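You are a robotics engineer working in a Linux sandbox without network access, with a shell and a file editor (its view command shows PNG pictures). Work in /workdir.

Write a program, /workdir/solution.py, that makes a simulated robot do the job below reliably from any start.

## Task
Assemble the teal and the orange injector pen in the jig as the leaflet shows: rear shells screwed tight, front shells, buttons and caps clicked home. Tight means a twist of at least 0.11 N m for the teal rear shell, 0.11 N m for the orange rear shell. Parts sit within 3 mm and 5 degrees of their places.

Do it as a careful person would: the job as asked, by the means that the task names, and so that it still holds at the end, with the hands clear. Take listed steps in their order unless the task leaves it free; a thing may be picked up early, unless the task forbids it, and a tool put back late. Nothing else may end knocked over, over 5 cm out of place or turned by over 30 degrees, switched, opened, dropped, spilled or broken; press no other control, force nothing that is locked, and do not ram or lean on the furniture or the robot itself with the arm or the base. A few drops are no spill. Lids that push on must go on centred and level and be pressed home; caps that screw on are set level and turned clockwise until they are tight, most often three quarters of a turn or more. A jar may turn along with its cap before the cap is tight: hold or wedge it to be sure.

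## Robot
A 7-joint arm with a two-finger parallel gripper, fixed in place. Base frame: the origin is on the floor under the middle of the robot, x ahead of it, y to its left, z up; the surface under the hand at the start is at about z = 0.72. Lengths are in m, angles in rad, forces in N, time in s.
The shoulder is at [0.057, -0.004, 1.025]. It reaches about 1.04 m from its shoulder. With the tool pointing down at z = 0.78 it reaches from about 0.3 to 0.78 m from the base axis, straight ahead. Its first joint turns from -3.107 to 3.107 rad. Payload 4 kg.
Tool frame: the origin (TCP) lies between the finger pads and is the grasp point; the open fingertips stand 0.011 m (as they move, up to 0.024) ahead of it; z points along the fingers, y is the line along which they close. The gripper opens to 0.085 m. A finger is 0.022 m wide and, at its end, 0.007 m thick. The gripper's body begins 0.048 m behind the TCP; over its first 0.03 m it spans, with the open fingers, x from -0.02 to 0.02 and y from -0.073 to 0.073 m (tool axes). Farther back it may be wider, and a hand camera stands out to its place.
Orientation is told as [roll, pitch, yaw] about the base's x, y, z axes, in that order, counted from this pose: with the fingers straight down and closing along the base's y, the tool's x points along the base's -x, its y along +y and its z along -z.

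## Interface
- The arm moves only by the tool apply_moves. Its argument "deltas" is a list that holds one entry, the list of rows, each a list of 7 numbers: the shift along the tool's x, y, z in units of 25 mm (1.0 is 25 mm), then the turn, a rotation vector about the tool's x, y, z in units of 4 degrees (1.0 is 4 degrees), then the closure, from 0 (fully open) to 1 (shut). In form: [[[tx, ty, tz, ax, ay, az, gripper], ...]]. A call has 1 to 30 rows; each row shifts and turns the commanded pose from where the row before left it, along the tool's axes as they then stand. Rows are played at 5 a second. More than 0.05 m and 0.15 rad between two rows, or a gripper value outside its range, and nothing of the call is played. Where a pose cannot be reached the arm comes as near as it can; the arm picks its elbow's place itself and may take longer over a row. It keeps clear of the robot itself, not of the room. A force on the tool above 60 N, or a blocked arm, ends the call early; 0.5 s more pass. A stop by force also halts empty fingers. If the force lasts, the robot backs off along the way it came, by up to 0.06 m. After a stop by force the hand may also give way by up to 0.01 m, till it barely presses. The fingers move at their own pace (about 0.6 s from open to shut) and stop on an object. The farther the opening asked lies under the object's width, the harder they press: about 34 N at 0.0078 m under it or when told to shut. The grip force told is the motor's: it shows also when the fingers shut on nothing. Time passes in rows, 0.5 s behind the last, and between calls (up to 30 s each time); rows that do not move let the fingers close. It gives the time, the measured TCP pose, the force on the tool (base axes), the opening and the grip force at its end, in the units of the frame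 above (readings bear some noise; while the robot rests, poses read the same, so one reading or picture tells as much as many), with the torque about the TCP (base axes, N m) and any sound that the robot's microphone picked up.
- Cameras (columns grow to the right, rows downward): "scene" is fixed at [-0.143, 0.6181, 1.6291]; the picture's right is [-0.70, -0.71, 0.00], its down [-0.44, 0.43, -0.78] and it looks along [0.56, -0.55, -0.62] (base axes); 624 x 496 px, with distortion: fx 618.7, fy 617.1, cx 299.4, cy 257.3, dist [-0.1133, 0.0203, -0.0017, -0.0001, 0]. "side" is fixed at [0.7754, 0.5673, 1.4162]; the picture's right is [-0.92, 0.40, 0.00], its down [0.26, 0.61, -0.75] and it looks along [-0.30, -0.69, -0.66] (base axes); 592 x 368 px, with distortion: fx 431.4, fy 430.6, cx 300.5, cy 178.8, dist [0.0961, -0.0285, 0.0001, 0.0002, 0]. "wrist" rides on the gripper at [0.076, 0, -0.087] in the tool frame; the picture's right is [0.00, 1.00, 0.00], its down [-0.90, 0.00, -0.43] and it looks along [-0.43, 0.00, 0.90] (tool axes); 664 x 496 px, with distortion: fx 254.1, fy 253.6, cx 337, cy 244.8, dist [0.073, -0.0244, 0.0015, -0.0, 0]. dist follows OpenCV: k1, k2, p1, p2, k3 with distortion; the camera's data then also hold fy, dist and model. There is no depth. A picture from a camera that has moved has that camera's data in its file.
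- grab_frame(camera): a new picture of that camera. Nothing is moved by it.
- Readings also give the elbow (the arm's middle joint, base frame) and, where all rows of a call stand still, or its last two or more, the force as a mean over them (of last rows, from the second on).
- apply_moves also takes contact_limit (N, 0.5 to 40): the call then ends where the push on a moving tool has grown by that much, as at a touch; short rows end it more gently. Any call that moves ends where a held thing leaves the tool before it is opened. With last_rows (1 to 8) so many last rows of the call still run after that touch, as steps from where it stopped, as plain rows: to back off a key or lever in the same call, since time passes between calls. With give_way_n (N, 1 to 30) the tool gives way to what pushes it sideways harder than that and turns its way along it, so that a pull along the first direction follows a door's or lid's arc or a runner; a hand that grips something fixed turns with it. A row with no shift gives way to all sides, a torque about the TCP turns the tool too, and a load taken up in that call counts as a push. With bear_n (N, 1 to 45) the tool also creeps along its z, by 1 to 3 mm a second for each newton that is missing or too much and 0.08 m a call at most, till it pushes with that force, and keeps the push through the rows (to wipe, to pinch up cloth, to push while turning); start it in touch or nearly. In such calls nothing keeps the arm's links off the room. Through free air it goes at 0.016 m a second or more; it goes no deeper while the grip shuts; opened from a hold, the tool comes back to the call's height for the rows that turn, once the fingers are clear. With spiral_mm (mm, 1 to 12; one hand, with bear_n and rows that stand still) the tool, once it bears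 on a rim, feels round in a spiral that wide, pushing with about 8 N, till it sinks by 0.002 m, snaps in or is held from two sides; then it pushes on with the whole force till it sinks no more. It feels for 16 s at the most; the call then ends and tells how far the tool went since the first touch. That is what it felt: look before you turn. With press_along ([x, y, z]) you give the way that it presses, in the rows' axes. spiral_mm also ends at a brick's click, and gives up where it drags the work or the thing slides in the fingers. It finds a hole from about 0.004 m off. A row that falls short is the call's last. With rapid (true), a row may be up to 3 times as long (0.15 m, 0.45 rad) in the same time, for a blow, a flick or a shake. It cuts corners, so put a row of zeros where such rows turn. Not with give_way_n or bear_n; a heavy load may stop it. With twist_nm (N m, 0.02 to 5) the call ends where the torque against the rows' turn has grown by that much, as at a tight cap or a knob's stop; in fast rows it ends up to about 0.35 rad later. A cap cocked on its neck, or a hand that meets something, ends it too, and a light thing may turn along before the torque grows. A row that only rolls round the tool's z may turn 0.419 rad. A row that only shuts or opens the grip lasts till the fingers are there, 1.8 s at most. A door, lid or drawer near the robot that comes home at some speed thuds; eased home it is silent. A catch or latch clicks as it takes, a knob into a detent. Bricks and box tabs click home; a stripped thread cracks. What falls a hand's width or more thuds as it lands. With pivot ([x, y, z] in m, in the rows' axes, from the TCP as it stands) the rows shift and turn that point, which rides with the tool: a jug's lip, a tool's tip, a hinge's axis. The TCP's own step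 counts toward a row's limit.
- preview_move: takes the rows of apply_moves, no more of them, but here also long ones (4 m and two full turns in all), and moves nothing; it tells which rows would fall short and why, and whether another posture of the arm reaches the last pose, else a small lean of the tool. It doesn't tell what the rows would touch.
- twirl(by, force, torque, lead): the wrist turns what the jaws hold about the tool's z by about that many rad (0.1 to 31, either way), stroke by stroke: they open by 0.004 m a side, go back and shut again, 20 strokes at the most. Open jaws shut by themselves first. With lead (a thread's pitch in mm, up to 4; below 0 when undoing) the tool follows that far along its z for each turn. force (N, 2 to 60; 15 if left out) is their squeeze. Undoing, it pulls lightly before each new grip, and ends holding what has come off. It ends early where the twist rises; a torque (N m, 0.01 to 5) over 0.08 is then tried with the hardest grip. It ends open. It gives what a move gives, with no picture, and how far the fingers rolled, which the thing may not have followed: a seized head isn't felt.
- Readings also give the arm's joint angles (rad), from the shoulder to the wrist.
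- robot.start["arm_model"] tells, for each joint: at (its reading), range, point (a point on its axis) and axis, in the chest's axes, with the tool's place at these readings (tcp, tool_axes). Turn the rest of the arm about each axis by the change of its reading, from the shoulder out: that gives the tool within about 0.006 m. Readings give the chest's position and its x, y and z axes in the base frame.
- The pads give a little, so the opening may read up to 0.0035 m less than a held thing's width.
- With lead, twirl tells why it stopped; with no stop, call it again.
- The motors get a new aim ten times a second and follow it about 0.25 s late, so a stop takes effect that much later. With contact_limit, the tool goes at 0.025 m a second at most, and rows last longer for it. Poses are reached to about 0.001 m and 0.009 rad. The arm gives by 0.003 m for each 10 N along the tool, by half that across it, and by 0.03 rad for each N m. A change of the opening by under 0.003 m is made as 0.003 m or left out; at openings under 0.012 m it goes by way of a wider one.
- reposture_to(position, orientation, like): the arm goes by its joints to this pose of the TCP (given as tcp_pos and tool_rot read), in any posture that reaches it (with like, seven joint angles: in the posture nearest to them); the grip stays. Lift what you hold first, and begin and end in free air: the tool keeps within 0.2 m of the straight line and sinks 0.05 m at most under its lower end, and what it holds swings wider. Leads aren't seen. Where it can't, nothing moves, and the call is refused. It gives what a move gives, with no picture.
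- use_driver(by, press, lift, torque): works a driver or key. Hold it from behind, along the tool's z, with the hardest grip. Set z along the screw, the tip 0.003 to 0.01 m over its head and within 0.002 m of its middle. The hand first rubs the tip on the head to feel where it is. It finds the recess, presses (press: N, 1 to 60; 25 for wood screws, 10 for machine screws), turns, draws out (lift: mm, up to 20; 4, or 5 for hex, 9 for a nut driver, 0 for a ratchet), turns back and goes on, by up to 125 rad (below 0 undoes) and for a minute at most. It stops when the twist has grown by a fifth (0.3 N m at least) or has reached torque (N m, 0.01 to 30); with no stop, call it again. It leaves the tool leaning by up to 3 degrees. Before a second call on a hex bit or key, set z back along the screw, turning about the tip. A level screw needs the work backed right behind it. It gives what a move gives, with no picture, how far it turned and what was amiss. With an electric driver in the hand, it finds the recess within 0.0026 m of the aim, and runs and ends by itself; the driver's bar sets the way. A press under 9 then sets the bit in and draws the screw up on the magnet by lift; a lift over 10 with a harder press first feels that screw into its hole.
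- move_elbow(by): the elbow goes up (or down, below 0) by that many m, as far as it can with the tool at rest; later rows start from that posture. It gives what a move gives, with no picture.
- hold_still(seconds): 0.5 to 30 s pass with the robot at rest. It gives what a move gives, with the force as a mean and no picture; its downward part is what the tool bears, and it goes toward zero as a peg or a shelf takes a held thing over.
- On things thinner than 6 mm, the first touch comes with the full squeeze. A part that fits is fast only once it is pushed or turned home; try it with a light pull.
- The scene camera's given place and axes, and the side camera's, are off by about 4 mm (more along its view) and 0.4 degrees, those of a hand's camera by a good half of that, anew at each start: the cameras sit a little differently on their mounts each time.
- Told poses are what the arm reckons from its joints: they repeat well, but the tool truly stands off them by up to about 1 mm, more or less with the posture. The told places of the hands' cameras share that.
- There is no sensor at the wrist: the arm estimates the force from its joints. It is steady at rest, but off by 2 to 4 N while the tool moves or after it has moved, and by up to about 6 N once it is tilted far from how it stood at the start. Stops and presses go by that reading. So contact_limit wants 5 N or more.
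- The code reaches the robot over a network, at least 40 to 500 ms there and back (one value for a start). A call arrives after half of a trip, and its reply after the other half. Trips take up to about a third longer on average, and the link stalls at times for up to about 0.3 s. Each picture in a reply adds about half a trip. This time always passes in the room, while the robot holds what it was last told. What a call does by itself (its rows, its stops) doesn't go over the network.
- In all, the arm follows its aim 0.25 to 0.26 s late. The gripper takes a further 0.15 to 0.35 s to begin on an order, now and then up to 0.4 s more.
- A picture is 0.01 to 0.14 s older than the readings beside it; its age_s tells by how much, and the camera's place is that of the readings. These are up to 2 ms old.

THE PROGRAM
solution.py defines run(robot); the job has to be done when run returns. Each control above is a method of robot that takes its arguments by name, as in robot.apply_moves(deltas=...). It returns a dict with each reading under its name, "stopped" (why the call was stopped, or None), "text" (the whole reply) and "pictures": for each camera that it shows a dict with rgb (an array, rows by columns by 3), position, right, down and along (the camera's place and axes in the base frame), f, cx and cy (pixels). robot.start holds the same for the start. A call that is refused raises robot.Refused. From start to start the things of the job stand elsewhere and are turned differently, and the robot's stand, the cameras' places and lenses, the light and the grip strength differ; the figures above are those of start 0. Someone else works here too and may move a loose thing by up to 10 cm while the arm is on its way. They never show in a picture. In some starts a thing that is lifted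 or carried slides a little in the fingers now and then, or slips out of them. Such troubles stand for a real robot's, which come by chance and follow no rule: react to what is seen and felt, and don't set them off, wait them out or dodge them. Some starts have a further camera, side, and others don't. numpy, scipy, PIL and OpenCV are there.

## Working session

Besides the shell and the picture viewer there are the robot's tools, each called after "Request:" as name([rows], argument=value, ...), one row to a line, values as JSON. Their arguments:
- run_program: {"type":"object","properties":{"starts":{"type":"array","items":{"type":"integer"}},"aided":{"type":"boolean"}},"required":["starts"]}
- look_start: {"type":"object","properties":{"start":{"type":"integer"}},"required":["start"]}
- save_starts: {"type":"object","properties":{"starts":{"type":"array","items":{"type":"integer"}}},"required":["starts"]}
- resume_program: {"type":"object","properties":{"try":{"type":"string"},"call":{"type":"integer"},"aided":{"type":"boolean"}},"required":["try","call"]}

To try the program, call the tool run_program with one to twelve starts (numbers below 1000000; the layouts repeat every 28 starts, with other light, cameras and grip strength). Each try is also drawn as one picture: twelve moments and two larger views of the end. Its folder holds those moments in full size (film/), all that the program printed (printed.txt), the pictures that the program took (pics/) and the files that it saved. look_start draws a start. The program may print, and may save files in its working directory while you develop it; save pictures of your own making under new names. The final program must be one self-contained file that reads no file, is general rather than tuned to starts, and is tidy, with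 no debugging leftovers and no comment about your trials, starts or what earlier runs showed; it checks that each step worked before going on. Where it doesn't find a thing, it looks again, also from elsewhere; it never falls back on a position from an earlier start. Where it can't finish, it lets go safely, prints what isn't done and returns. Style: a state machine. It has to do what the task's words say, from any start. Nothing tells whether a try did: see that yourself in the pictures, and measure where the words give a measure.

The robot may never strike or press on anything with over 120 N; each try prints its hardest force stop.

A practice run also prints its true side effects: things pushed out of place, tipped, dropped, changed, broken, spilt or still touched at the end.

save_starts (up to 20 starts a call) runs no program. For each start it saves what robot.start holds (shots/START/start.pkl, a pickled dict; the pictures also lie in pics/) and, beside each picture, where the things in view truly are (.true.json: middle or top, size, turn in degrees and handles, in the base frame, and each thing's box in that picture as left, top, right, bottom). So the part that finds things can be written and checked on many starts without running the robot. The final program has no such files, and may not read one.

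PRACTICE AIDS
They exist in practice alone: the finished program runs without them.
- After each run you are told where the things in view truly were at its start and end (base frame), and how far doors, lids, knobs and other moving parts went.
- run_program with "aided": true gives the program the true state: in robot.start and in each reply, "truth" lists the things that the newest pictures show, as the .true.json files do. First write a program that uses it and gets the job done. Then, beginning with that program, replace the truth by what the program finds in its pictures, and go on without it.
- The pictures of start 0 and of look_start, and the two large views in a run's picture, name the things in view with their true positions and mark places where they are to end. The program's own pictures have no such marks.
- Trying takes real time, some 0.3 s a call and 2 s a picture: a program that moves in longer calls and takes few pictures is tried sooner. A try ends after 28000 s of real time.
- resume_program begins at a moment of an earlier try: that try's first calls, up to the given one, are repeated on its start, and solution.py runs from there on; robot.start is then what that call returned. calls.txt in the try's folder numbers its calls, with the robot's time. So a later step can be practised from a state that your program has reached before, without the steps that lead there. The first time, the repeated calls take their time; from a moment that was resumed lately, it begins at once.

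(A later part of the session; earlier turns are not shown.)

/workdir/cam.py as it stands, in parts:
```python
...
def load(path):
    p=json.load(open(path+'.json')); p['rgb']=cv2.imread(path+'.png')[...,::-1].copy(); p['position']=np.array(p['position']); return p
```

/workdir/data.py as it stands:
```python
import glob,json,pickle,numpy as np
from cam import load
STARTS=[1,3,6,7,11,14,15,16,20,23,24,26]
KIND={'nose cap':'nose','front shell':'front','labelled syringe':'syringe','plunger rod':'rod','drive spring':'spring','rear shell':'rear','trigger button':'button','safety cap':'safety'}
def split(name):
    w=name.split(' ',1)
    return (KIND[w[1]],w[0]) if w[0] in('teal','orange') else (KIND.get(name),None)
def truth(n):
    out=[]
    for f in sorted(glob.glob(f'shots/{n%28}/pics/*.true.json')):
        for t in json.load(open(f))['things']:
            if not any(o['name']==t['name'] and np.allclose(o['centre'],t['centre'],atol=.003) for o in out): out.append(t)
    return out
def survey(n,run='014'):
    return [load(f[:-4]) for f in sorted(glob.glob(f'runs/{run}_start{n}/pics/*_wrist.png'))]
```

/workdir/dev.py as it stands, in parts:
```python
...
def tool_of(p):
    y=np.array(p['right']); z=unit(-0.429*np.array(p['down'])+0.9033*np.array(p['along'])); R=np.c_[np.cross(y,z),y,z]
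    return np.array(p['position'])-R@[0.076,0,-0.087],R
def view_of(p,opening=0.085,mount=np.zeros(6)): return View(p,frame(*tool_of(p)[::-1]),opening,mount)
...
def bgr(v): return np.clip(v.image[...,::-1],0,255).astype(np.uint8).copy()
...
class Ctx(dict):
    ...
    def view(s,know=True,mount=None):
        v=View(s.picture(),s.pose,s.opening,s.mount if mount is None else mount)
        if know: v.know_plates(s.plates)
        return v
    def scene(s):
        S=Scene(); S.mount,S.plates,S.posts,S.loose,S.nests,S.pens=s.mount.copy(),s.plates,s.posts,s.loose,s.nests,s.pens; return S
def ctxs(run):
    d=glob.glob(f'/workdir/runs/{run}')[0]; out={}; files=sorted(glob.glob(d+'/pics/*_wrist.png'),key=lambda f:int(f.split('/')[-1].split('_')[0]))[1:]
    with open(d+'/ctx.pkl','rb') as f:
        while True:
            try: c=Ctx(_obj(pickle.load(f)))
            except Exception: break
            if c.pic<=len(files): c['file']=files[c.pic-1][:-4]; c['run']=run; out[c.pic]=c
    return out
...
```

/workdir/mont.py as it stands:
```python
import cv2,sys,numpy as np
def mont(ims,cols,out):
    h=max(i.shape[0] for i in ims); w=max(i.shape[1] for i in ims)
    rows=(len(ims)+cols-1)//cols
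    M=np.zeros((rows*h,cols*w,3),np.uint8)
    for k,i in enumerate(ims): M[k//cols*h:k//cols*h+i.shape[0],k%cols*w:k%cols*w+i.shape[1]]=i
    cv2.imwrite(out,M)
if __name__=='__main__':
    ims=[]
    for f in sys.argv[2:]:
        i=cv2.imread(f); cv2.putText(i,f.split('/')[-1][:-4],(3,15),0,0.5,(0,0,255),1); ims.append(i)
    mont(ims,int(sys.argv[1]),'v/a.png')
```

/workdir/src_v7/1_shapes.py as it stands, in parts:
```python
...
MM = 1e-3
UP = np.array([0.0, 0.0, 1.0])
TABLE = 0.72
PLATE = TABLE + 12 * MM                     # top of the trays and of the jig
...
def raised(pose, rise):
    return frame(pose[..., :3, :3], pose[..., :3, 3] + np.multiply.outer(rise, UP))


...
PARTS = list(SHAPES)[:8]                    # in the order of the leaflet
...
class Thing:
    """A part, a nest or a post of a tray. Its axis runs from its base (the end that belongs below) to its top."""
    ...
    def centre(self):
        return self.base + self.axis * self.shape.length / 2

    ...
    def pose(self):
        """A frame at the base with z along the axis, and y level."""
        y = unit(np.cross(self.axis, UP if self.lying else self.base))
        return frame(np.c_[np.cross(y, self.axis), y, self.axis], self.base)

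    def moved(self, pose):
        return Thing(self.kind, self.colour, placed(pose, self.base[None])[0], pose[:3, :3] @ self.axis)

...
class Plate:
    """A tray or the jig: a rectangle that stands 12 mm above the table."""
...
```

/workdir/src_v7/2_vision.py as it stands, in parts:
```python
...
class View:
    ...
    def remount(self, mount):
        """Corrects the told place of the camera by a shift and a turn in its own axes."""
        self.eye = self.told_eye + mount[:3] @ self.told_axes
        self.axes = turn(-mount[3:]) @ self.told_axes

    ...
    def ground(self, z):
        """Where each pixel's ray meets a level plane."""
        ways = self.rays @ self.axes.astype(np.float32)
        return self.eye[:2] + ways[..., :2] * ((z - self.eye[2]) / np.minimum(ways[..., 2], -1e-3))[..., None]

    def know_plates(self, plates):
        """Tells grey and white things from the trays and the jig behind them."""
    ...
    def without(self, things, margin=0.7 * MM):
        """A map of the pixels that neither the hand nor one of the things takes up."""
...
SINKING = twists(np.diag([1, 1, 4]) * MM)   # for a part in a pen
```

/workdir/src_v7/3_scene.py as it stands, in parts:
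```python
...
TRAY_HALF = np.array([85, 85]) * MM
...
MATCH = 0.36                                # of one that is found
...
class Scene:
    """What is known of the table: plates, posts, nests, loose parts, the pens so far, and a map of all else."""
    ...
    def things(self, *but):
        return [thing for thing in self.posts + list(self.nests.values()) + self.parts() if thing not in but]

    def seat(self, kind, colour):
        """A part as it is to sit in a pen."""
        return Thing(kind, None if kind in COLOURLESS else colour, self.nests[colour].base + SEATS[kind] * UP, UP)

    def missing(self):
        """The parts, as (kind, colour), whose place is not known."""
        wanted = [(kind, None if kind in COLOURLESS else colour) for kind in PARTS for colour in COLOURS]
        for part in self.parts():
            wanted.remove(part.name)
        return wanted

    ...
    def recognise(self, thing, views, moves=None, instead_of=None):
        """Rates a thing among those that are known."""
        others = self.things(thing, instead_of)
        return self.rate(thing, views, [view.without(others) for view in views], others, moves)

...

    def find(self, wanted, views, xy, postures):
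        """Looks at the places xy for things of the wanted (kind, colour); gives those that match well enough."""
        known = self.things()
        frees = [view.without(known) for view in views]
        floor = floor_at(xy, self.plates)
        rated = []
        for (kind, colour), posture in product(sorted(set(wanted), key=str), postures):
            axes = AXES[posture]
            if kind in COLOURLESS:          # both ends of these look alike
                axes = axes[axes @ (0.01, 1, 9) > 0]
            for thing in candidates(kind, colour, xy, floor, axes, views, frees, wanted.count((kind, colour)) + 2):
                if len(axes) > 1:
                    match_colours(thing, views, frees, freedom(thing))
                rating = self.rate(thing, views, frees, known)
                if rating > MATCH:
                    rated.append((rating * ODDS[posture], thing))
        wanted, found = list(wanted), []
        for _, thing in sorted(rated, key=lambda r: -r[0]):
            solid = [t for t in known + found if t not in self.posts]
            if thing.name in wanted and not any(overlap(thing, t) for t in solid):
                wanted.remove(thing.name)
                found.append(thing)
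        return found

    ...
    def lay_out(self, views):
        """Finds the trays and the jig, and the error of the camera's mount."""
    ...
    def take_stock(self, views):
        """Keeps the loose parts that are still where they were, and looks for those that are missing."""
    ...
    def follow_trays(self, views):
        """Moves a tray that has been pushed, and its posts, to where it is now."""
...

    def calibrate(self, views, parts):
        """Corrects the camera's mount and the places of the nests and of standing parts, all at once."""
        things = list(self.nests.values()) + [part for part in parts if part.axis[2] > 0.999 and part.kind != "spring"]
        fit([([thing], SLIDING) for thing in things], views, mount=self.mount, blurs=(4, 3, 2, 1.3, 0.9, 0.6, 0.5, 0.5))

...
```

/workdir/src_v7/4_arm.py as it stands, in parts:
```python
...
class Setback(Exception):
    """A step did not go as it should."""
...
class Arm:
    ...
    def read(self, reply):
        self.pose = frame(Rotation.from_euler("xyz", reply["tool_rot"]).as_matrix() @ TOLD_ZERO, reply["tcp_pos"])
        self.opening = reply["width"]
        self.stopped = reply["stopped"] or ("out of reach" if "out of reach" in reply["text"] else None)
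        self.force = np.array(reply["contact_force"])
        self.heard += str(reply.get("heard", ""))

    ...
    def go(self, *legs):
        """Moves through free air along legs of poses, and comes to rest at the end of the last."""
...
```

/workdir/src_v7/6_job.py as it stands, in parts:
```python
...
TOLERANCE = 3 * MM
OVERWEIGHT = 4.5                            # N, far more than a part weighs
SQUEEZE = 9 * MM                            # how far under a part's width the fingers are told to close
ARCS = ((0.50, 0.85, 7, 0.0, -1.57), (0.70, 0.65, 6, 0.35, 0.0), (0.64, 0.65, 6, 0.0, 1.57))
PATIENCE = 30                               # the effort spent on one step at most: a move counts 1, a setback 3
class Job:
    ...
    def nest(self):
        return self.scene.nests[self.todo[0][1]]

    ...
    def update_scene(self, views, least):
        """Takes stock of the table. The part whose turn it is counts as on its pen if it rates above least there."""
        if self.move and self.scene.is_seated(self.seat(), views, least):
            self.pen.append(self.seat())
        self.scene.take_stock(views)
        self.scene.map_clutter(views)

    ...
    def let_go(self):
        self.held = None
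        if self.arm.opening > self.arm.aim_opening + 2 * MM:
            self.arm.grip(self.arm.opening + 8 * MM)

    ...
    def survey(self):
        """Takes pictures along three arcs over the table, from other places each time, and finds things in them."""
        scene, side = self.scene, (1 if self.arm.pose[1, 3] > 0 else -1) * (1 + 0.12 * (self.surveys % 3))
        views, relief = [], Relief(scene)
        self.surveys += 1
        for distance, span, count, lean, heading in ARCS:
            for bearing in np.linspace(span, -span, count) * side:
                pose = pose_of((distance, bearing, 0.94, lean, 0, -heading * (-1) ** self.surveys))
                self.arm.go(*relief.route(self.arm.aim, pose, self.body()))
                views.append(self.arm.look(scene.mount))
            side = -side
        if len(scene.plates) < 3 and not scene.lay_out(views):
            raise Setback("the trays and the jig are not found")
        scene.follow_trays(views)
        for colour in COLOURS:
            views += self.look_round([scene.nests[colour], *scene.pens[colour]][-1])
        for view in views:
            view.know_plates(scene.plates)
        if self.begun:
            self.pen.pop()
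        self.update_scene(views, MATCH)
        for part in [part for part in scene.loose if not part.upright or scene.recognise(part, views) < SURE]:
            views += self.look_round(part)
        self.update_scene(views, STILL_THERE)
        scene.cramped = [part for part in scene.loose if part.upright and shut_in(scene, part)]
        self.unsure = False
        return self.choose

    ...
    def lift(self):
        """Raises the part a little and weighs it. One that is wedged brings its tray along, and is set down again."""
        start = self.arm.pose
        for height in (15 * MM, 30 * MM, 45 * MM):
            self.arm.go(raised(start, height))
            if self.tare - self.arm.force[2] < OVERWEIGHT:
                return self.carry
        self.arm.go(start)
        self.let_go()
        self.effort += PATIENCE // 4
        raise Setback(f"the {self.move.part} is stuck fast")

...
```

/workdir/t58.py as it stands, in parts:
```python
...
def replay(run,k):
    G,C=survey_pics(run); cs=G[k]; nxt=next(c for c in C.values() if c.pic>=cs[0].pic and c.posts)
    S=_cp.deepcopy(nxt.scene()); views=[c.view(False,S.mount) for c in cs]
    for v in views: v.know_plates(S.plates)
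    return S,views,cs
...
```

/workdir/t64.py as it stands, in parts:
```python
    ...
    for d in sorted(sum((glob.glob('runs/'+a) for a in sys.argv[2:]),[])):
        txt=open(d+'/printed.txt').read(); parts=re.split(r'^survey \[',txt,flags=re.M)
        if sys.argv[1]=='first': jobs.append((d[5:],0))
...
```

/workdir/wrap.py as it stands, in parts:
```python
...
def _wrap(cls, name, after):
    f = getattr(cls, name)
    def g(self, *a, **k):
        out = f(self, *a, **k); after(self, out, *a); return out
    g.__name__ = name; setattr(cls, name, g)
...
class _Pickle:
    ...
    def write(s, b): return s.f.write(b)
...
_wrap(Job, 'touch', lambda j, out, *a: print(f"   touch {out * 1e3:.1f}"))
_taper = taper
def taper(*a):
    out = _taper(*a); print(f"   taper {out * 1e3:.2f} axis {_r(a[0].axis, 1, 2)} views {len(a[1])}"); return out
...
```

```bash
cd /workdir && cp solution.py final_v7.py && grep -h "^   load" runs/03[1-4]_*/printed.txt runs/027_*/printed.txt | awk '{print $2}' | python3 -c "
import sys,numpy as np
a=np.array([float(x) for x in sys.stdin]); print(len(a),'mean',a.mean().round(2),'sd',a.std().round(2),np.percentile(a,[0,1,50,90,99,100]), np.sort(a)[-12:])"
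grep -B3 -A1 "stuck fast" runs/026_start104/printed.txt | cut -c1-170
cat > solution.py <<'E'
import numpy as np
from scipy.spatial.transform import Rotation
def run(robot):
    def show(tag, r): print(tag, 'p', np.round(r['tcp_pos'], 4).tolist(), 'rot', r['tool_rot'], 'F', r['contact_force'], 'M', r['moment'], 'w', r['width'], r['stopped'])
    r = robot.start; show('start', r)
    R = Rotation.from_euler('xyz', r['tool_rot']).as_matrix() @ np.diag([-1., 1, -1])
    g = 1 - (29.1 - 9) / 85
    def move(dz):
        d = (np.array([0, 0, dz]) @ R / 0.025 / 2).tolist()
        return robot.apply_moves(deltas=[[d + [0, 0, 0, g]] * 2 + [[0] * 6 + [g]]])
    z = 0
    for dz in (15, 15, 15, 15, 15, -30, -30, -15):
        z += dz; show(f'z {z}', move(dz / 1e3))
        if dz > 0:
            show('   still', robot.hold_still(seconds=0.5)); robot.grab_frame(camera='wrist'); robot.grab_frame(camera='scene')
E
```

```text
1070 mean 1.22 sd 1.23 [-2.4 -1.5  1.1  2.9  4.2  4.4] [4.2 4.2 4.2 4.3 4.3 4.3 4.4 4.4 4.4 4.4 4.4 4.4]
      call 95 t 181.1 rows 1 {} p [543.6, 343.2, 777.1] F [0.1, 0.8, 0.8] Mz 0.24 w 28.9 ff 27.1  
lift [call 95 t 181.1 cpu 67] 
      call 100 t 187.8 rows 1 {} p [543.2, 343.3, 776.9] F [-0.2, 0.7, 1.1] Mz 0.18 w 36.7 ff 0.0  
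Setback in state lift: the teal nose cap is stuck fast
recover [call 100 t 187.8 cpu 67] 
--
      call 443 t 800.2 rows 1 {} p [698.2, -111.4, 811.2] F [0.7, 0.7, 0.3] Mz 0.08 w 28.9 ff 33.3  
lift [call 443 t 800.2 cpu 138] 
      call 448 t 806.7 rows 1 {} p [698.7, -111.9, 813.0] F [0.6, -0.2, -0.4] Mz 0.01 w 36.5 ff 0.0  
Setback in state lift: the orange rear shell is stuck fast
recover [call 448 t 806.7 cpu 138] 
--
      call 505 t 912.4 rows 1 {} p [698.9, -111.7, 812.4] F [-2.7, 0.6, 2.8] Mz 0.16 w 28.1 ff 33.5  
lift [call 505 t 912.4 cpu 160] 
      call 510 t 919.0 rows 1 {} p [699.1, -112.0, 814.1] F [0.3, -0.3, -0.5] Mz 0.12 w 35.9 ff 0.1  
Setback in state lift: the orange rear shell is stuck fast
recover [call 510 t 919.0 cpu 160] 
--
      call 567 t 1017.8 rows 1 {} p [698.9, -112.1, 811.7] F [-0.6, -1.5, 0.6] Mz 0.25 w 28.1 ff 33.6  
lift [call 567 t 1017.8 cpu 179] 
      call 572 t 1024.4 rows 1 {} p [698.3, -111.7, 813.1] F [0.6, 0.1, -0.9] Mz 0.18 w 35.9 ff 0.1  
Setback in state lift: the orange rear shell is stuck fast
give_up [call 572 t 1024.4 cpu 179] 
```

Request:
resume_program(try="runs/037_start13964", call=497)

```text
start 13964: the program ran to its end; ended at 900 s after 23 calls; force stops 0; side effects: orange rear is still touched; picture: runs/038_start13964/film.png
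truly, at the start (base frame, m): teal nose cap middle [0.544, 0.343, 0.748], turned -89.0 degrees; teal labelled syringe middle [0.783, 0.423, 0.761], turned -56.0 degrees; plunger rod middle [0.626, 0.131, 0.761], turned -137.0 degrees; drive spring middle [0.716, 0.185, 0.737], turned -102.0 degrees; orange nose cap middle [0.542, -0.075, 0.748], turned -55.0 degrees; orange labelled syringe middle [0.515, 0.199, 0.761], turned -113.0 degrees; plunger rod middle [0.685, 0.005, 0.749], turned 99.0 degrees; drive spring middle [0.65, 0.208, 0.749], turned 7.0 degrees; teal front shell middle [0.603, 0.464, 0.767], turned -89.0 degrees; teal rear shell middle [0.665, 0.465, 0.774], turned -89.0 degrees; teal trigger button middle [0.558, 0.454, 0.74], turned 153.0 degrees; teal safety cap middle [0.606, 0.344, 0.743], turned -89.0 degrees; orange front shell middle [0.662, -0.137, 0.767], turned -55.0 degrees; orange rear shell middle [0.699, -0.112, 0.775], turned -136.0 degrees; orange trigger button middle [0.611, -0.172, 0.74], turned -55.0 degrees; orange safety cap middle [0.592, -0.039, 0.743], turned -55.0 degrees
truly, at the end (base frame, m): teal nose cap middle [0.625, 0.191, 0.748], turned -150.0 degrees; teal labelled syringe middle [0.624, 0.191, 0.78], turned -68.0 degrees; plunger rod middle [0.626, 0.101, 0.832], turned -140.0 degrees; drive spring middle [0.624, 0.192, 0.853], turned 35.0 degrees; orange nose cap middle [0.625, 0.1, 0.748], turned -37.0 degrees; orange labelled syringe middle [0.625, 0.101, 0.78], turned -125.0 degrees; plunger rod middle [0.624, 0.191, 0.832], turned 131.0 degrees; drive spring middle [0.627, 0.101, 0.853], turned 30.0 degrees; teal front shell middle [0.625, 0.191, 0.771], turned -155.0 degrees; teal rear shell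 middle [0.625, 0.191, 0.84], turned -152.0 degrees; teal trigger button middle [0.557, 0.454, 0.74], turned 153.0 degrees; teal safety cap middle [0.606, 0.344, 0.743], turned -89.0 degrees; orange front shell middle [0.625, 0.1, 0.771], turned -64.0 degrees; orange rear shell middle [0.701, -0.113, 0.776], turned -145.0 degrees; orange trigger button middle [0.606, -0.162, 0.741], turned -62.0 degrees; orange safety cap middle [0.604, -0.027, 0.743], turned -62.0 degrees
start p [0.7, -0.1121, 0.7896] rot [-0.002, 0.002, 2.984] F [1.9, 1.5, -0.2] M [-0.29, 0.25, -0.08] w 0.0281 None
z 15 p [0.7002, -0.1118, 0.8031] rot [0.002, 0.003, 2.986] F [0.3, 2.2, -5.9] M [-0.53, -0.01, 0.1] w 0.0281 None
   still p [0.7003, -0.1119, 0.8031] rot [0.0, 0.003, 2.986] F [0.4, 2.2, -5.6] M [-0.53, -0.01, 0.1] w 0.0281 None
z 30 p [0.7002, -0.1119, 0.8196] rot [0.0, 0.005, 2.984] F [1.3, 1.0, -6.4] M [-0.37, -0.04, -0.2] w 0.0281 None
   still p [0.7005, -0.1118, 0.8202] rot [-0.002, 0.003, 2.986] F [1.5, 0.2, -5.9] M [-0.24, -0.13, -0.23] w 0.0281 None
z 45 p [0.7002, -0.1119, 0.8349] rot [0.0, 0.003, 2.986] F [1.9, 0.8, -6.9] M [-0.33, -0.23, -0.21] w 0.0281 None
   still p [0.7001, -0.1119, 0.8347] rot [-0.002, 0.002, 2.986] F [2.4, 0.7, -6.2] M [-0.34, -0.19, -0.25] w 0.0281 None
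z 60 p [0.7002, -0.1117, 0.8498] rot [-0.002, 0.002, 2.986] F [0.9, 0.5, -5.5] M [-0.27, -0.07, -0.19] w 0.0281 None
   still p [0.7002, -0.1118, 0.8497] rot [-0.002, 0.002, 2.985] F [1.6, 0.5, -5.1] M [-0.26, -0.03, -0.21] w 0.0281 None
z 75 p [0.7003, -0.1119, 0.865] rot [-0.002, 0.003, 2.986] F [0.0, -0.6, -6.2] M [-0.05, -0.13, -0.13] w 0.0281 None
   still p [0.7003, -0.1121, 0.8651] rot [-0.002, 0.003, 2.985] F [0.1, -0.6, -6.0] M [-0.05, -0.1, -0.14] w 0.0281 None
z 45 p [0.7001, -0.1127, 0.8358] rot [-0.006, -0.007, 2.981] F [3.1, 1.1, -1.5] M [-0.3, 0.15, -0.05] w 0.0281 None
z 15 p [0.6999, -0.1121, 0.8048] rot [-0.004, -0.007, 2.983] F [2.6, 0.0, -2.4] M [-0.02, 0.17, 0.25] w 0.0281 None
z 0 p [0.7004, -0.1121, 0.7913] rot [-0.006, -0.007, 2.983] F [3.1, -0.5, -1.4] M [-0.13, 0.23, 0.17] w 0.0281 None
```

```bash
cd /workdir && cp final_v7.py solution.py; ls runs/038_start13964/pics | grep png | tr '\n' ' '; python3 - <<'E'
import cv2,glob,numpy as np
W=sorted(glob.glob('/workdir/runs/038_start13964/pics/*_wrist.png')); S=sorted(glob.glob('/workdir/runs/038_start13964/pics/*_scene.png'))
w=[cv2.resize(cv2.imread(f),(332,248)) for f in W[-5:][:4]]; s=[cv2.resize(cv2.imread(f)[170:370,260:528],(332,248)) for f in S[-5:][:4]]
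cv2.imwrite('/workdir/v/a.png',np.vstack([np.hstack(w),np.hstack(s)]))
E
```

```text
547_wrist.png 548_scene.png 551_wrist.png 552_scene.png 555_wrist.png 556_scene.png 559_wrist.png 560_scene.png 563_wrist.png 564_scene.png 
```

View /workdir/v/a.png

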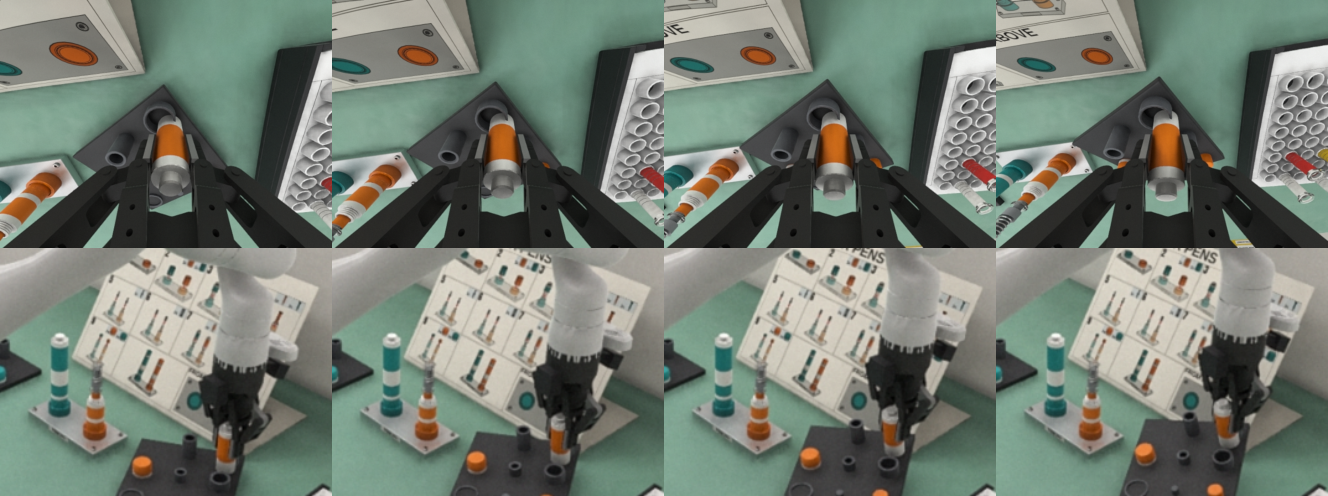

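```bash
cd /workdir && python3 - <<'E'
p='src/3_scene.py'; s=open(p).read()
a='''    def calibrate(self, views, parts):'''
b='''    def rim_fault(self, tray, view, held):
        """The share of a tray's rim, as far as a picture shows it, that is not where it should be."""
        top, foot = (tray.outside(view.ground(z)) for z in (PLATE, TABLE))
        free = view.without([held, *self.things()], 2 * MM) > 0
        inside, outside = (free & (abs(gap - 6 * MM) < 3 * MM) for gap in (-top, np.minimum(top, foot)))
        wrong = np.r_[view.looks["table"][inside], view.looks["dark"][outside]]
        return (wrong > 127).sum() / (len(wrong) / 2 + 50)

'''
assert s.count(a)==1; open(p,'w').write(s.replace(a,b+a))
E
cat > t73.py <<'E'
from dev import *
def files(run): return sorted(glob.glob(f'runs/{run}/pics/*_wrist.png'),key=lambda f:int(f.split('/')[-1].split('_')[0]))
F=files('037_start13964'); N=[int(f.split('/')[-1].split('_')[0]) for f in F]
S=Scene(); views=[view_of(load(f[:-4])) for f in F[1:24]]
assert S.lay_out(views[:19])
for v in views: v.remount(S.mount); v.know_plates(S.plates)
S.take_stock(views); print(S.missing(),[(p.middle.round(3),round(p.heading,2)) for p in S.plates]); print(N[-62:])
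pickle.dump((S.mount,[(p.middle,p.heading,p.half) for p in S.plates],[(t.kind,t.colour,t.base,t.axis) for t in S.posts],{c:n.base for c,n in S.nests.items()}),open('v/s20.pkl','wb'))
late=[view_of(load(f[:-4]),mount=S.mount) for f,n in zip(F,N) if 490<n<530]
S.follow_trays(late); print([(p.middle.round(3),round(p.heading,2)) for p in S.plates])
S.loose=[]
for f in files('038_start13964'):
    p=load(f[:-4]); v=view_of(p,.0281,S.mount); tcp,_=tool_of(p)
    held=Thing('rear shell','orange',tcp-UP*(.7896-.732),UP); tray=min(S.plates[:2],key=lambda t:t.outside(tcp[:2]))
    print(f[-13:],round(tcp[2]-.7896,3),S.rim_fault(tray,v,held).round(2))
E
cat > t74.py <<'E'
from dev import *
from multiprocessing import Pool
def one(d):
    cv2.setNumThreads(1); out=[]
    for k,c in ctxs(d[5:]).items():
        if c.state!='approach' or not c.plates: continue
        S=c.scene(); part=c.move.part
        for tray in S.plates[:2]:
            if tray.outside(part.centre[:2])<3*MM and np.linalg.norm((c.pose[:3,3]-part.centre)[:2])<.04: out.append((round(float(S.rim_fault(tray,c.view(False),part)),2),d[5:],k,str(part)))
    return out
if __name__=='__main__':
    with Pool(2) as P: R=sum(P.map(one,sorted(glob.glob('runs/03[24]_*'))),[])
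    print(len(R),np.percentile([r[0] for r in R],[50,90,99,100])); print(sorted(R)[-6:])
E
OMP_NUM_THREADS=1 python3 t73.py; OMP_NUM_THREADS=1 python3 t74.py
```

```text
[] [(array([0.602, 0.403]), np.float64(0.02)), (array([ 0.626, -0.088]), np.float64(0.62)), (array([0.624, 0.145]), np.float64(1.57))]
[475, 477, 490, 492, 494, 496, 498, 500, 503, 505, 507, 509, 511, 513, 515, 517, 519, 521, 523, 525, 527, 530, 532, 534, 536, 539, 541, 547, 550, 558, 560, 566, 568, 575, 577, 579, 581, 583, 585, 587, 589, 591, 593, 595, 597, 599, 601, 603, 605, 607, 610, 612, 614, 616, 618, 620, 623, 625, 632, 634, 646, 648]
[(array([0.602, 0.403]), np.float64(0.02)), (array([ 0.632, -0.08 ]), np.float64(0.5)), (array([0.624, 0.145]), np.float64(1.57))]
547_wrist.png 0.014 0.05
551_wrist.png 0.031 0.37
555_wrist.png 0.045 0.57
559_wrist.png 0.06 0.78
563_wrist.png 0.076 0.92
508 [0.     0.06   0.1686 0.26  ]
[(0.17, '034_start248064', 92, 'orange rear shell'), (0.18, '034_start248064', 93, 'orange rear shell'), (0.2, '032_start5855', 88, 'teal rear shell'), (0.21, '032_start5855', 87, 'teal rear shell'), (0.24, '032_start6377', 89, 'teal rear shell'), (0.26, '032_start6377', 88, 'teal rear shell')]
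```

```bash
cd /workdir && cat > t75.py <<'E'
from dev import *
from multiprocessing import Pool
def files(run): return sorted(glob.glob(f'runs/{run}/pics/*_wrist.png'),key=lambda f:int(f.split('/')[-1].split('_')[0]))
def faults(S,tray,view,held):
    top, foot = (tray.outside(view.ground(z)) for z in (PLATE, TABLE)); free = view.without([held, *S.things()], 2 * MM) > 0; out=[]
    for c,h in ((6,3),(7,2),(8,3),(10,3)):
        inside, outside = (free & (abs(gap - c * MM) < h * MM) for gap in (-top, np.minimum(top, foot)))
        a,b=view.looks["table"][inside]>127, view.looks["dark"][outside]>127
        out+=[a.sum()/(len(a)+50),b.sum()/(len(b)+50)]
    return np.round(out,2)
def one(d):
    cv2.setNumThreads(1); out=[]
    for k,c in ctxs(d[5:]).items():
        if c.state!='approach' or not c.plates: continue
        S=c.scene(); part=c.move.part
        for tray in S.plates[:2]:
            if tray.outside(part.centre[:2])<3*MM and np.linalg.norm((c.pose[:3,3]-part.centre)[:2])<.04: out.append(faults(S,tray,c.view(False),part))
    return out
if __name__=='__main__':
    m,pl,po,ne=pickle.load(open('v/s20.pkl','rb')); S=Scene(); S.posts=[Thing(*t) for t in po]; tray=Plate(np.array([.632,-.08]),.5,TRAY_HALF)
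    for f in files('038_start13964'):
        p=load(f[:-4]); v=view_of(p,.0281,m); tcp,_=tool_of(p)
        print(round(tcp[2]-.7896,3),faults(S,tray,v,Thing('rear shell','orange',tcp-UP*(.7896-.732),UP)))
    with Pool(2) as P: R=np.array(sum(P.map(one,sorted(glob.glob('runs/03[24]_*'))),[]))
    print(np.percentile(R,[90,99,100],axis=0).round(2))
    c=ctxs('032_start6377')[88]; S=c.scene(); v=c.view(False); im=bgr(v)
    for t in S.plates[:2]: im[abs(t.outside(v.ground(PLATE)))<.7*MM]=(0,0,255)
    cv2.imwrite('v/a.png',im)
E
OMP_NUM_THREADS=1 python3 t75.py
```

```text
0.014 [0.   0.02 0.   0.   0.   0.   0.   0.  ]
0.031 [0.01 0.27 0.   0.13 0.   0.11 0.   0.06]
0.045 [0.01 0.44 0.01 0.35 0.01 0.26 0.01 0.12]
0.06 [0.   0.64 0.   0.59 0.   0.5  0.   0.35]
0.076 [0.   0.77 0.   0.73 0.   0.7  0.   0.61]
Still running in the background as job /tmp/bash_jobs.1000/092987fd8d51 (pid 12582).
```

View /workdir/v/a.png

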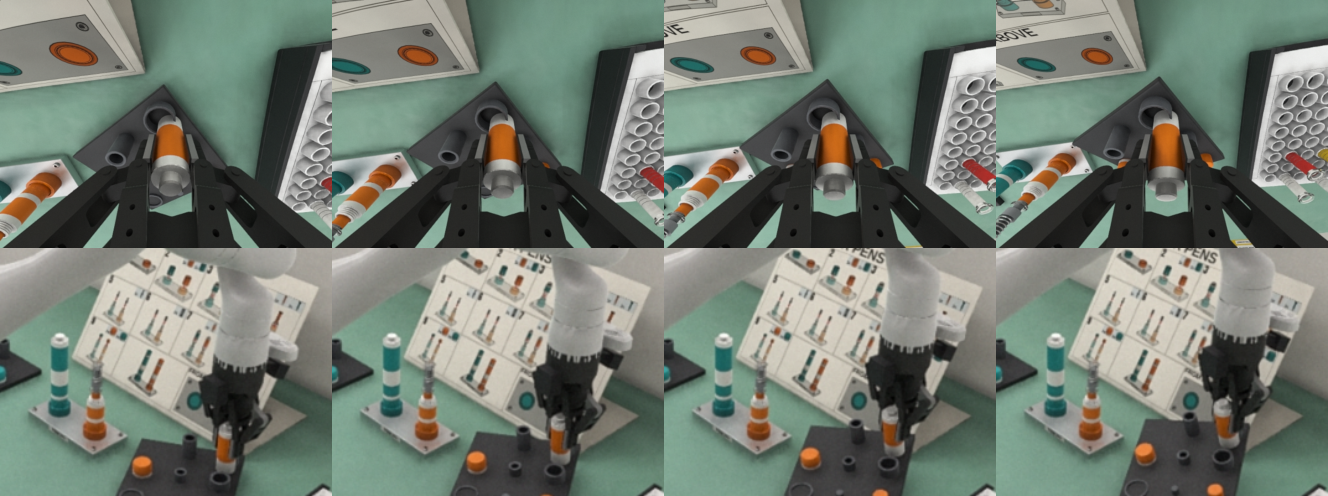

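```bash
cd /workdir && kill -- -$(cat /tmp/bash_jobs.1000/092987fd8d51/pid); sed -i 's/^from multiprocessing import Pool/from multiprocessing import Pool; cv2.setNumThreads(0)/' t75.py && time OMP_NUM_THREADS=1 timeout 400 python3 t75.py | tail -3
```

```text
[[0.   0.05 0.   0.   0.   0.   0.   0.  ]
 [0.   0.14 0.   0.06 0.   0.05 0.   0.02]
 [0.01 0.17 0.   0.08 0.   0.06 0.   0.03]]
real	1m1.845s
user	1m51.550s
sys	0m0.431s
```

View /workdir/v/a.png

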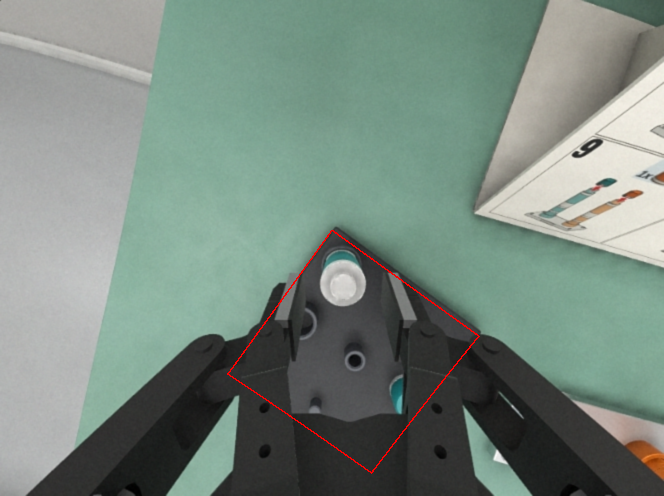

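```bash
cd /workdir && python3 - <<'E'
def sub(p,*pairs):
    s=open('src/'+p).read()
    for a,b in pairs:
        assert s.count(a)==1,(p,a,s.count(a))
        s=s.replace(a,b)
    open('src/'+p,'w').write(s)
s=open('src/3_scene.py').read(); a=s.index('    def rim_fault('); b=s.index('    def calibrate(')
s=s[:a]+'''    def tray_shift(self, held, view):
        """How much of the rim of the tray under a held part is not seen where it should be."""
        free, share = view.without([held, *self.things()], 2 * MM) > 0, 0.0
        for tray in self.plates[:2]:
            if tray.outside(held.centre[:2]) < 3 * MM:
                top, foot = (tray.outside(view.ground(z)) for z in (PLATE, TABLE))
                for look, gap in (("table", -top), ("dark", np.minimum(top, foot))):
                    wrong = view.looks[look][free & (abs(gap - 7 * MM) < 2 * MM)] > 127
                    share += wrong.sum() / (len(wrong) + 50)
        return share

'''+s[b:]
open('src/3_scene.py','w').write(s)
sub('3_scene.py',('''    def find(self, wanted, views, xy, postures):''','''    def pens_stand(self, views):
        """Whether each pen that is begun is still seen in its nest."""
        return all(any(self.recognise(part.moved(np.eye(4)), views, SINKING, part) > MATCH for part in pen)
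                   for pen in self.pens.values() if pen)

    def find(self, wanted, views, xy, postures):'''))
sub('6_job.py',
('''OVERWEIGHT = 4.5                            # N, far more than a part weighs
''','''LIGHT = 2.0                                 # N; a load that reads less than this is a part alone
'''),
('''        """Raises the part a little and weighs it. One that is wedged brings its tray along, and is set down again."""
        start = self.arm.pose
        for height in (15 * MM, 30 * MM, 45 * MM):
            self.arm.go(raised(start, height))
            if self.tare - self.arm.force[2] < OVERWEIGHT:
                return self.carry
        self.arm.go(start)
        self.let_go()
        self.effort += PATIENCE // 4
''','''        """Raises the part and weighs it. If it feels heavy and its tray is seen to come along, it is set down again."""
        arm, start = self.arm, self.arm.pose
        for height in (25 * MM, 50 * MM):
            arm.go(raised(start, height))
            if self.tare - arm.force[2] < LIGHT:
                return self.carry
        if self.scene.tray_shift(self.held.moved(arm.pose), self.look()) < 0.2:
            return self.carry
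        arm.go(start)
        self.let_go()
        self.effort += PATIENCE // 2
'''),
('''        if self.begun:
            self.pen.pop()
        self.update_scene(views, MATCH)
''','''        if self.begun:
            self.pen.pop()
        if not scene.pens_stand(views):
            self.effort += PATIENCE // 2
            raise Setback("a pen no longer stands in its nest")
        self.update_scene(views, MATCH)
'''))
s=open('wrap.py').read()
s=s.replace("_taper = taper\n","_wrap(Scene, 'tray_shift', lambda s, out, h, v: print(f'   tray_shift {out:.2f} {h}'))\n_wrap(Scene, 'pens_stand', lambda s, out, v: print(f'   pens_stand {out}'))\n_taper = taper\n")
open('wrap.py','w').write(s)
E
cat t58.py | head -24
cat > t76.py <<'E'
from t58 import *; cv2.setNumThreads(0)
from multiprocessing import Pool
def best(S,views): return [(len(pen),round(max(float(S.recognise(p.moved(np.eye(4)),views,SINKING,p)) for p in pen),2)) for pen in S.pens.values() if pen]
def one(arg):
    run,k=arg; S,views,cs=replay(run,k); return [(r,n,run,k) for n,r in best(S,views[:23])]
if __name__=='__main__':
    F=sorted(glob.glob('runs/037_start13964/pics/*_wrist.png'),key=lambda f:int(f.split('/')[-1].split('_')[0])); N=[int(f.split('/')[-1].split('_')[0]) for f in F]
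    m,pl,po,ne=pickle.load(open('v/s20.pkl','rb')); S=Scene(); S.mount=m; S.plates=[Plate(*p) for p in pl]; S.posts=[Thing(*t) for t in po]; S.nests={c:Thing('nest',c,b,UP) for c,b in ne.items()}
    for lo,hi in ((490,542),(574,626)):
        views=[view_of(load(f[:-4]),mount=m) for f,n in zip(F,N) if lo<n<hi]
        for v in views: v.know_plates(S.plates)
        S.pens={'teal':[S.seat(k,'teal') for k in PARTS[:6]],'orange':[S.seat(k,'orange') for k in PARTS[:5]]}
        print(lo,len(views),best(S,views),S.pens_stand(views))
    jobs=[]
    for d in sorted(glob.glob('runs/03[1234]_*')):
        n=len(re.findall(r'^survey \[',open(d+'/printed.txt').read(),flags=re.M)); jobs+=[(d[5:],k) for k in range(1,min(n,5))]
    with Pool(2) as P: R=sum(P.map(one,jobs),[])
    print(len(jobs),len(R)); print(sorted(R)[:10])
E
time OMP_NUM_THREADS=1 timeout 560 python3 t76.py
```

```text
# replay of the k-th survey of a run:  replay(run,k) -> scene (as before the update), views, ctx
from dev import *
import copy as _cp,re
def survey_pics(run):
    C=ctxs(run); txt=open(f'runs/{run}/printed.txt').read(); st=[(m[1],int(m[2])) for m in re.finditer(r'^(\w+) \[call (\d+)',txt,re.M)]
    return [[c for c in C.values() if a[1]<c.call<=b[1] and c.state=='survey'] for a,b in zip(st,st[1:]) if a[0]=='survey'],C
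def replay(run,k):
    G,C=survey_pics(run); cs=G[k]; nxt=next(c for c in C.values() if c.pic>=cs[0].pic and c.posts)
    S=_cp.deepcopy(nxt.scene()); views=[c.view(False,S.mount) for c in cs]
    for v in views: v.know_plates(S.plates)
    return S,views,cs
def probe(S,views,kind,colour,at):
    known=S.things(); frees=[v.without(known) for v in views]
    for reach in (.22,1.): xy=S.occupied(views,reach); print('  occupied',reach,len(xy),'nearest',round(np.linalg.norm(xy-at[:2],axis=1).min()*1e3,1))
    for post in AXES:
        for t in candidates(kind,colour,xy,floor_at(xy,S.plates),AXES[post],views,frees,3):
            r=S.rate(t,views,frees,known); print('  ',post,(t.centre*1e3).round(),t.axis.round(2),round(r,2),t.dbg)
if __name__=='__main__':
    for run,k,kind,col,at in [('031_start4216',0,'spring',None,(.413,-.336)),('031_start4216',1,'syringe','orange',(.714,-.413)),('031_start4221',1,'front shell','teal',(.84,.064)),('031_start4213',1,'syringe','orange',(.67,-.363))]:
        S,views,cs=replay(run,k); print(run,kind,len(views),cs[0].pic); S.loose=[p for p in S.loose if p.name!=(kind,col) or np.linalg.norm(p.centre[:2]-at)>.12]
        probe(S,views[:23],kind,col,np.array(at))
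        if len(views)>23: probe(S,views,kind,col,np.array(at))
490 24 [(6, 0.56), (5, 0.59)] True
574 25 [(6, 0.09), (5, 0.18)] False
100 188
[(0.44, 3, '031_start4216', 2), (0.45, 3, '031_start4209', 3), (0.46, 3, '031_start3010', 2), (0.46, 3, '031_start4203', 1), (0.46, 3, '031_start4213', 4), (0.46, 3, '033_start7000', 2), (0.46, 3, '033_start7004', 2), (0.47, 3, '031_start4213', 2), (0.48, 3, '031_start4201', 2), (0.48, 3, '033_start7016', 2)]
real	6m4.225s
user	11m22.946s
sys	0m10.191s
```

```bash
cd /workdir && ls runs | tail -5 && cat build.sh && wc -l src/*.py && md5sum solution.py final_v7.py && diff -r src src_v7
```

```text
037_start13964
037_start458442
037_start716293
037_start977407
038_start13964
#!/bin/sh
cd /workdir; if [ "$1" = final ]; then cat src/*.py > solution.py; else cat src/*.py wrap.py $1 > solution.py; fi; python3 -c "import ast;ast.parse(open('solution.py').read())"
  282 src/1_shapes.py
  332 src/2_vision.py
  316 src/3_scene.py
  148 src/4_arm.py
  266 src/5_plan.py
  399 src/6_job.py
 1743 total
d2e90a6b9193f7ad10241ca601e793bd  solution.py
d2e90a6b9193f7ad10241ca601e793bd  final_v7.py
diff -r src/3_scene.py src_v7/3_scene.py
165,169d164
<     def pens_stand(self, views):
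<         """Whether each pen that is begun is still seen in its nest."""
<         return all(any(self.recognise(part.moved(np.eye(4)), views, SINKING, part) > MATCH for part in pen)
<                    for pen in self.pens.values() if pen)
< 
271,281d265
< 
<     def tray_shift(self, held, view):
<         """How much of the rim of the tray under a held part is not seen where it should be."""
<         free, share = view.without([held, *self.things()], 2 * MM) > 0, 0.0
<         for tray in self.plates[:2]:
<             if tray.outside(held.centre[:2]) < 3 * MM:
<                 top, foot = (tray.outside(view.ground(z)) for z in (PLATE, TABLE))
<                 for look, gap in (("table", -top), ("dark", np.minimum(top, foot))):
<                     wrong = view.looks[look][free & (abs(gap - 7 * MM) < 2 * MM)] > 127
<                     share += wrong.sum() / (len(wrong) + 50)
<         return share
diff -r src/6_job.py src_v7/6_job.py
8c8
< LIGHT = 2.0                                 # N; a load that reads less than this is a part alone
---
> OVERWEIGHT = 4.5                            # N, far more than a part weighs
182,184d181
<         if not scene.pens_stand(views):
<             self.effort += PATIENCE // 2
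<             raise Setback("a pen no longer stands in its nest")
246,250c243,247
<         """Raises the part and weighs it. If it feels heavy and its tray is seen to come along, it is set down again."""
<         arm, start = self.arm, self.arm.pose
<         for height in (25 * MM, 50 * MM):
<             arm.go(raised(start, height))
<             if self.tare - arm.force[2] < LIGHT:
---
>         """Raises the part a little and weighs it. One that is wedged brings its tray along, and is set down again."""
>         start = self.arm.pose
>         for height in (15 * MM, 30 * MM, 45 * MM):
>             self.arm.go(raised(start, height))
>             if self.tare - self.arm.force[2] < OVERWEIGHT:
252,254c249
<         if self.scene.tray_shift(self.held.moved(arm.pose), self.look()) < 0.2:
<             return self.carry
<         arm.go(start)
---
>         self.arm.go(start)
256c251
<         self.effort += PATIENCE // 2
---
>         self.effort += PATIENCE // 4
```

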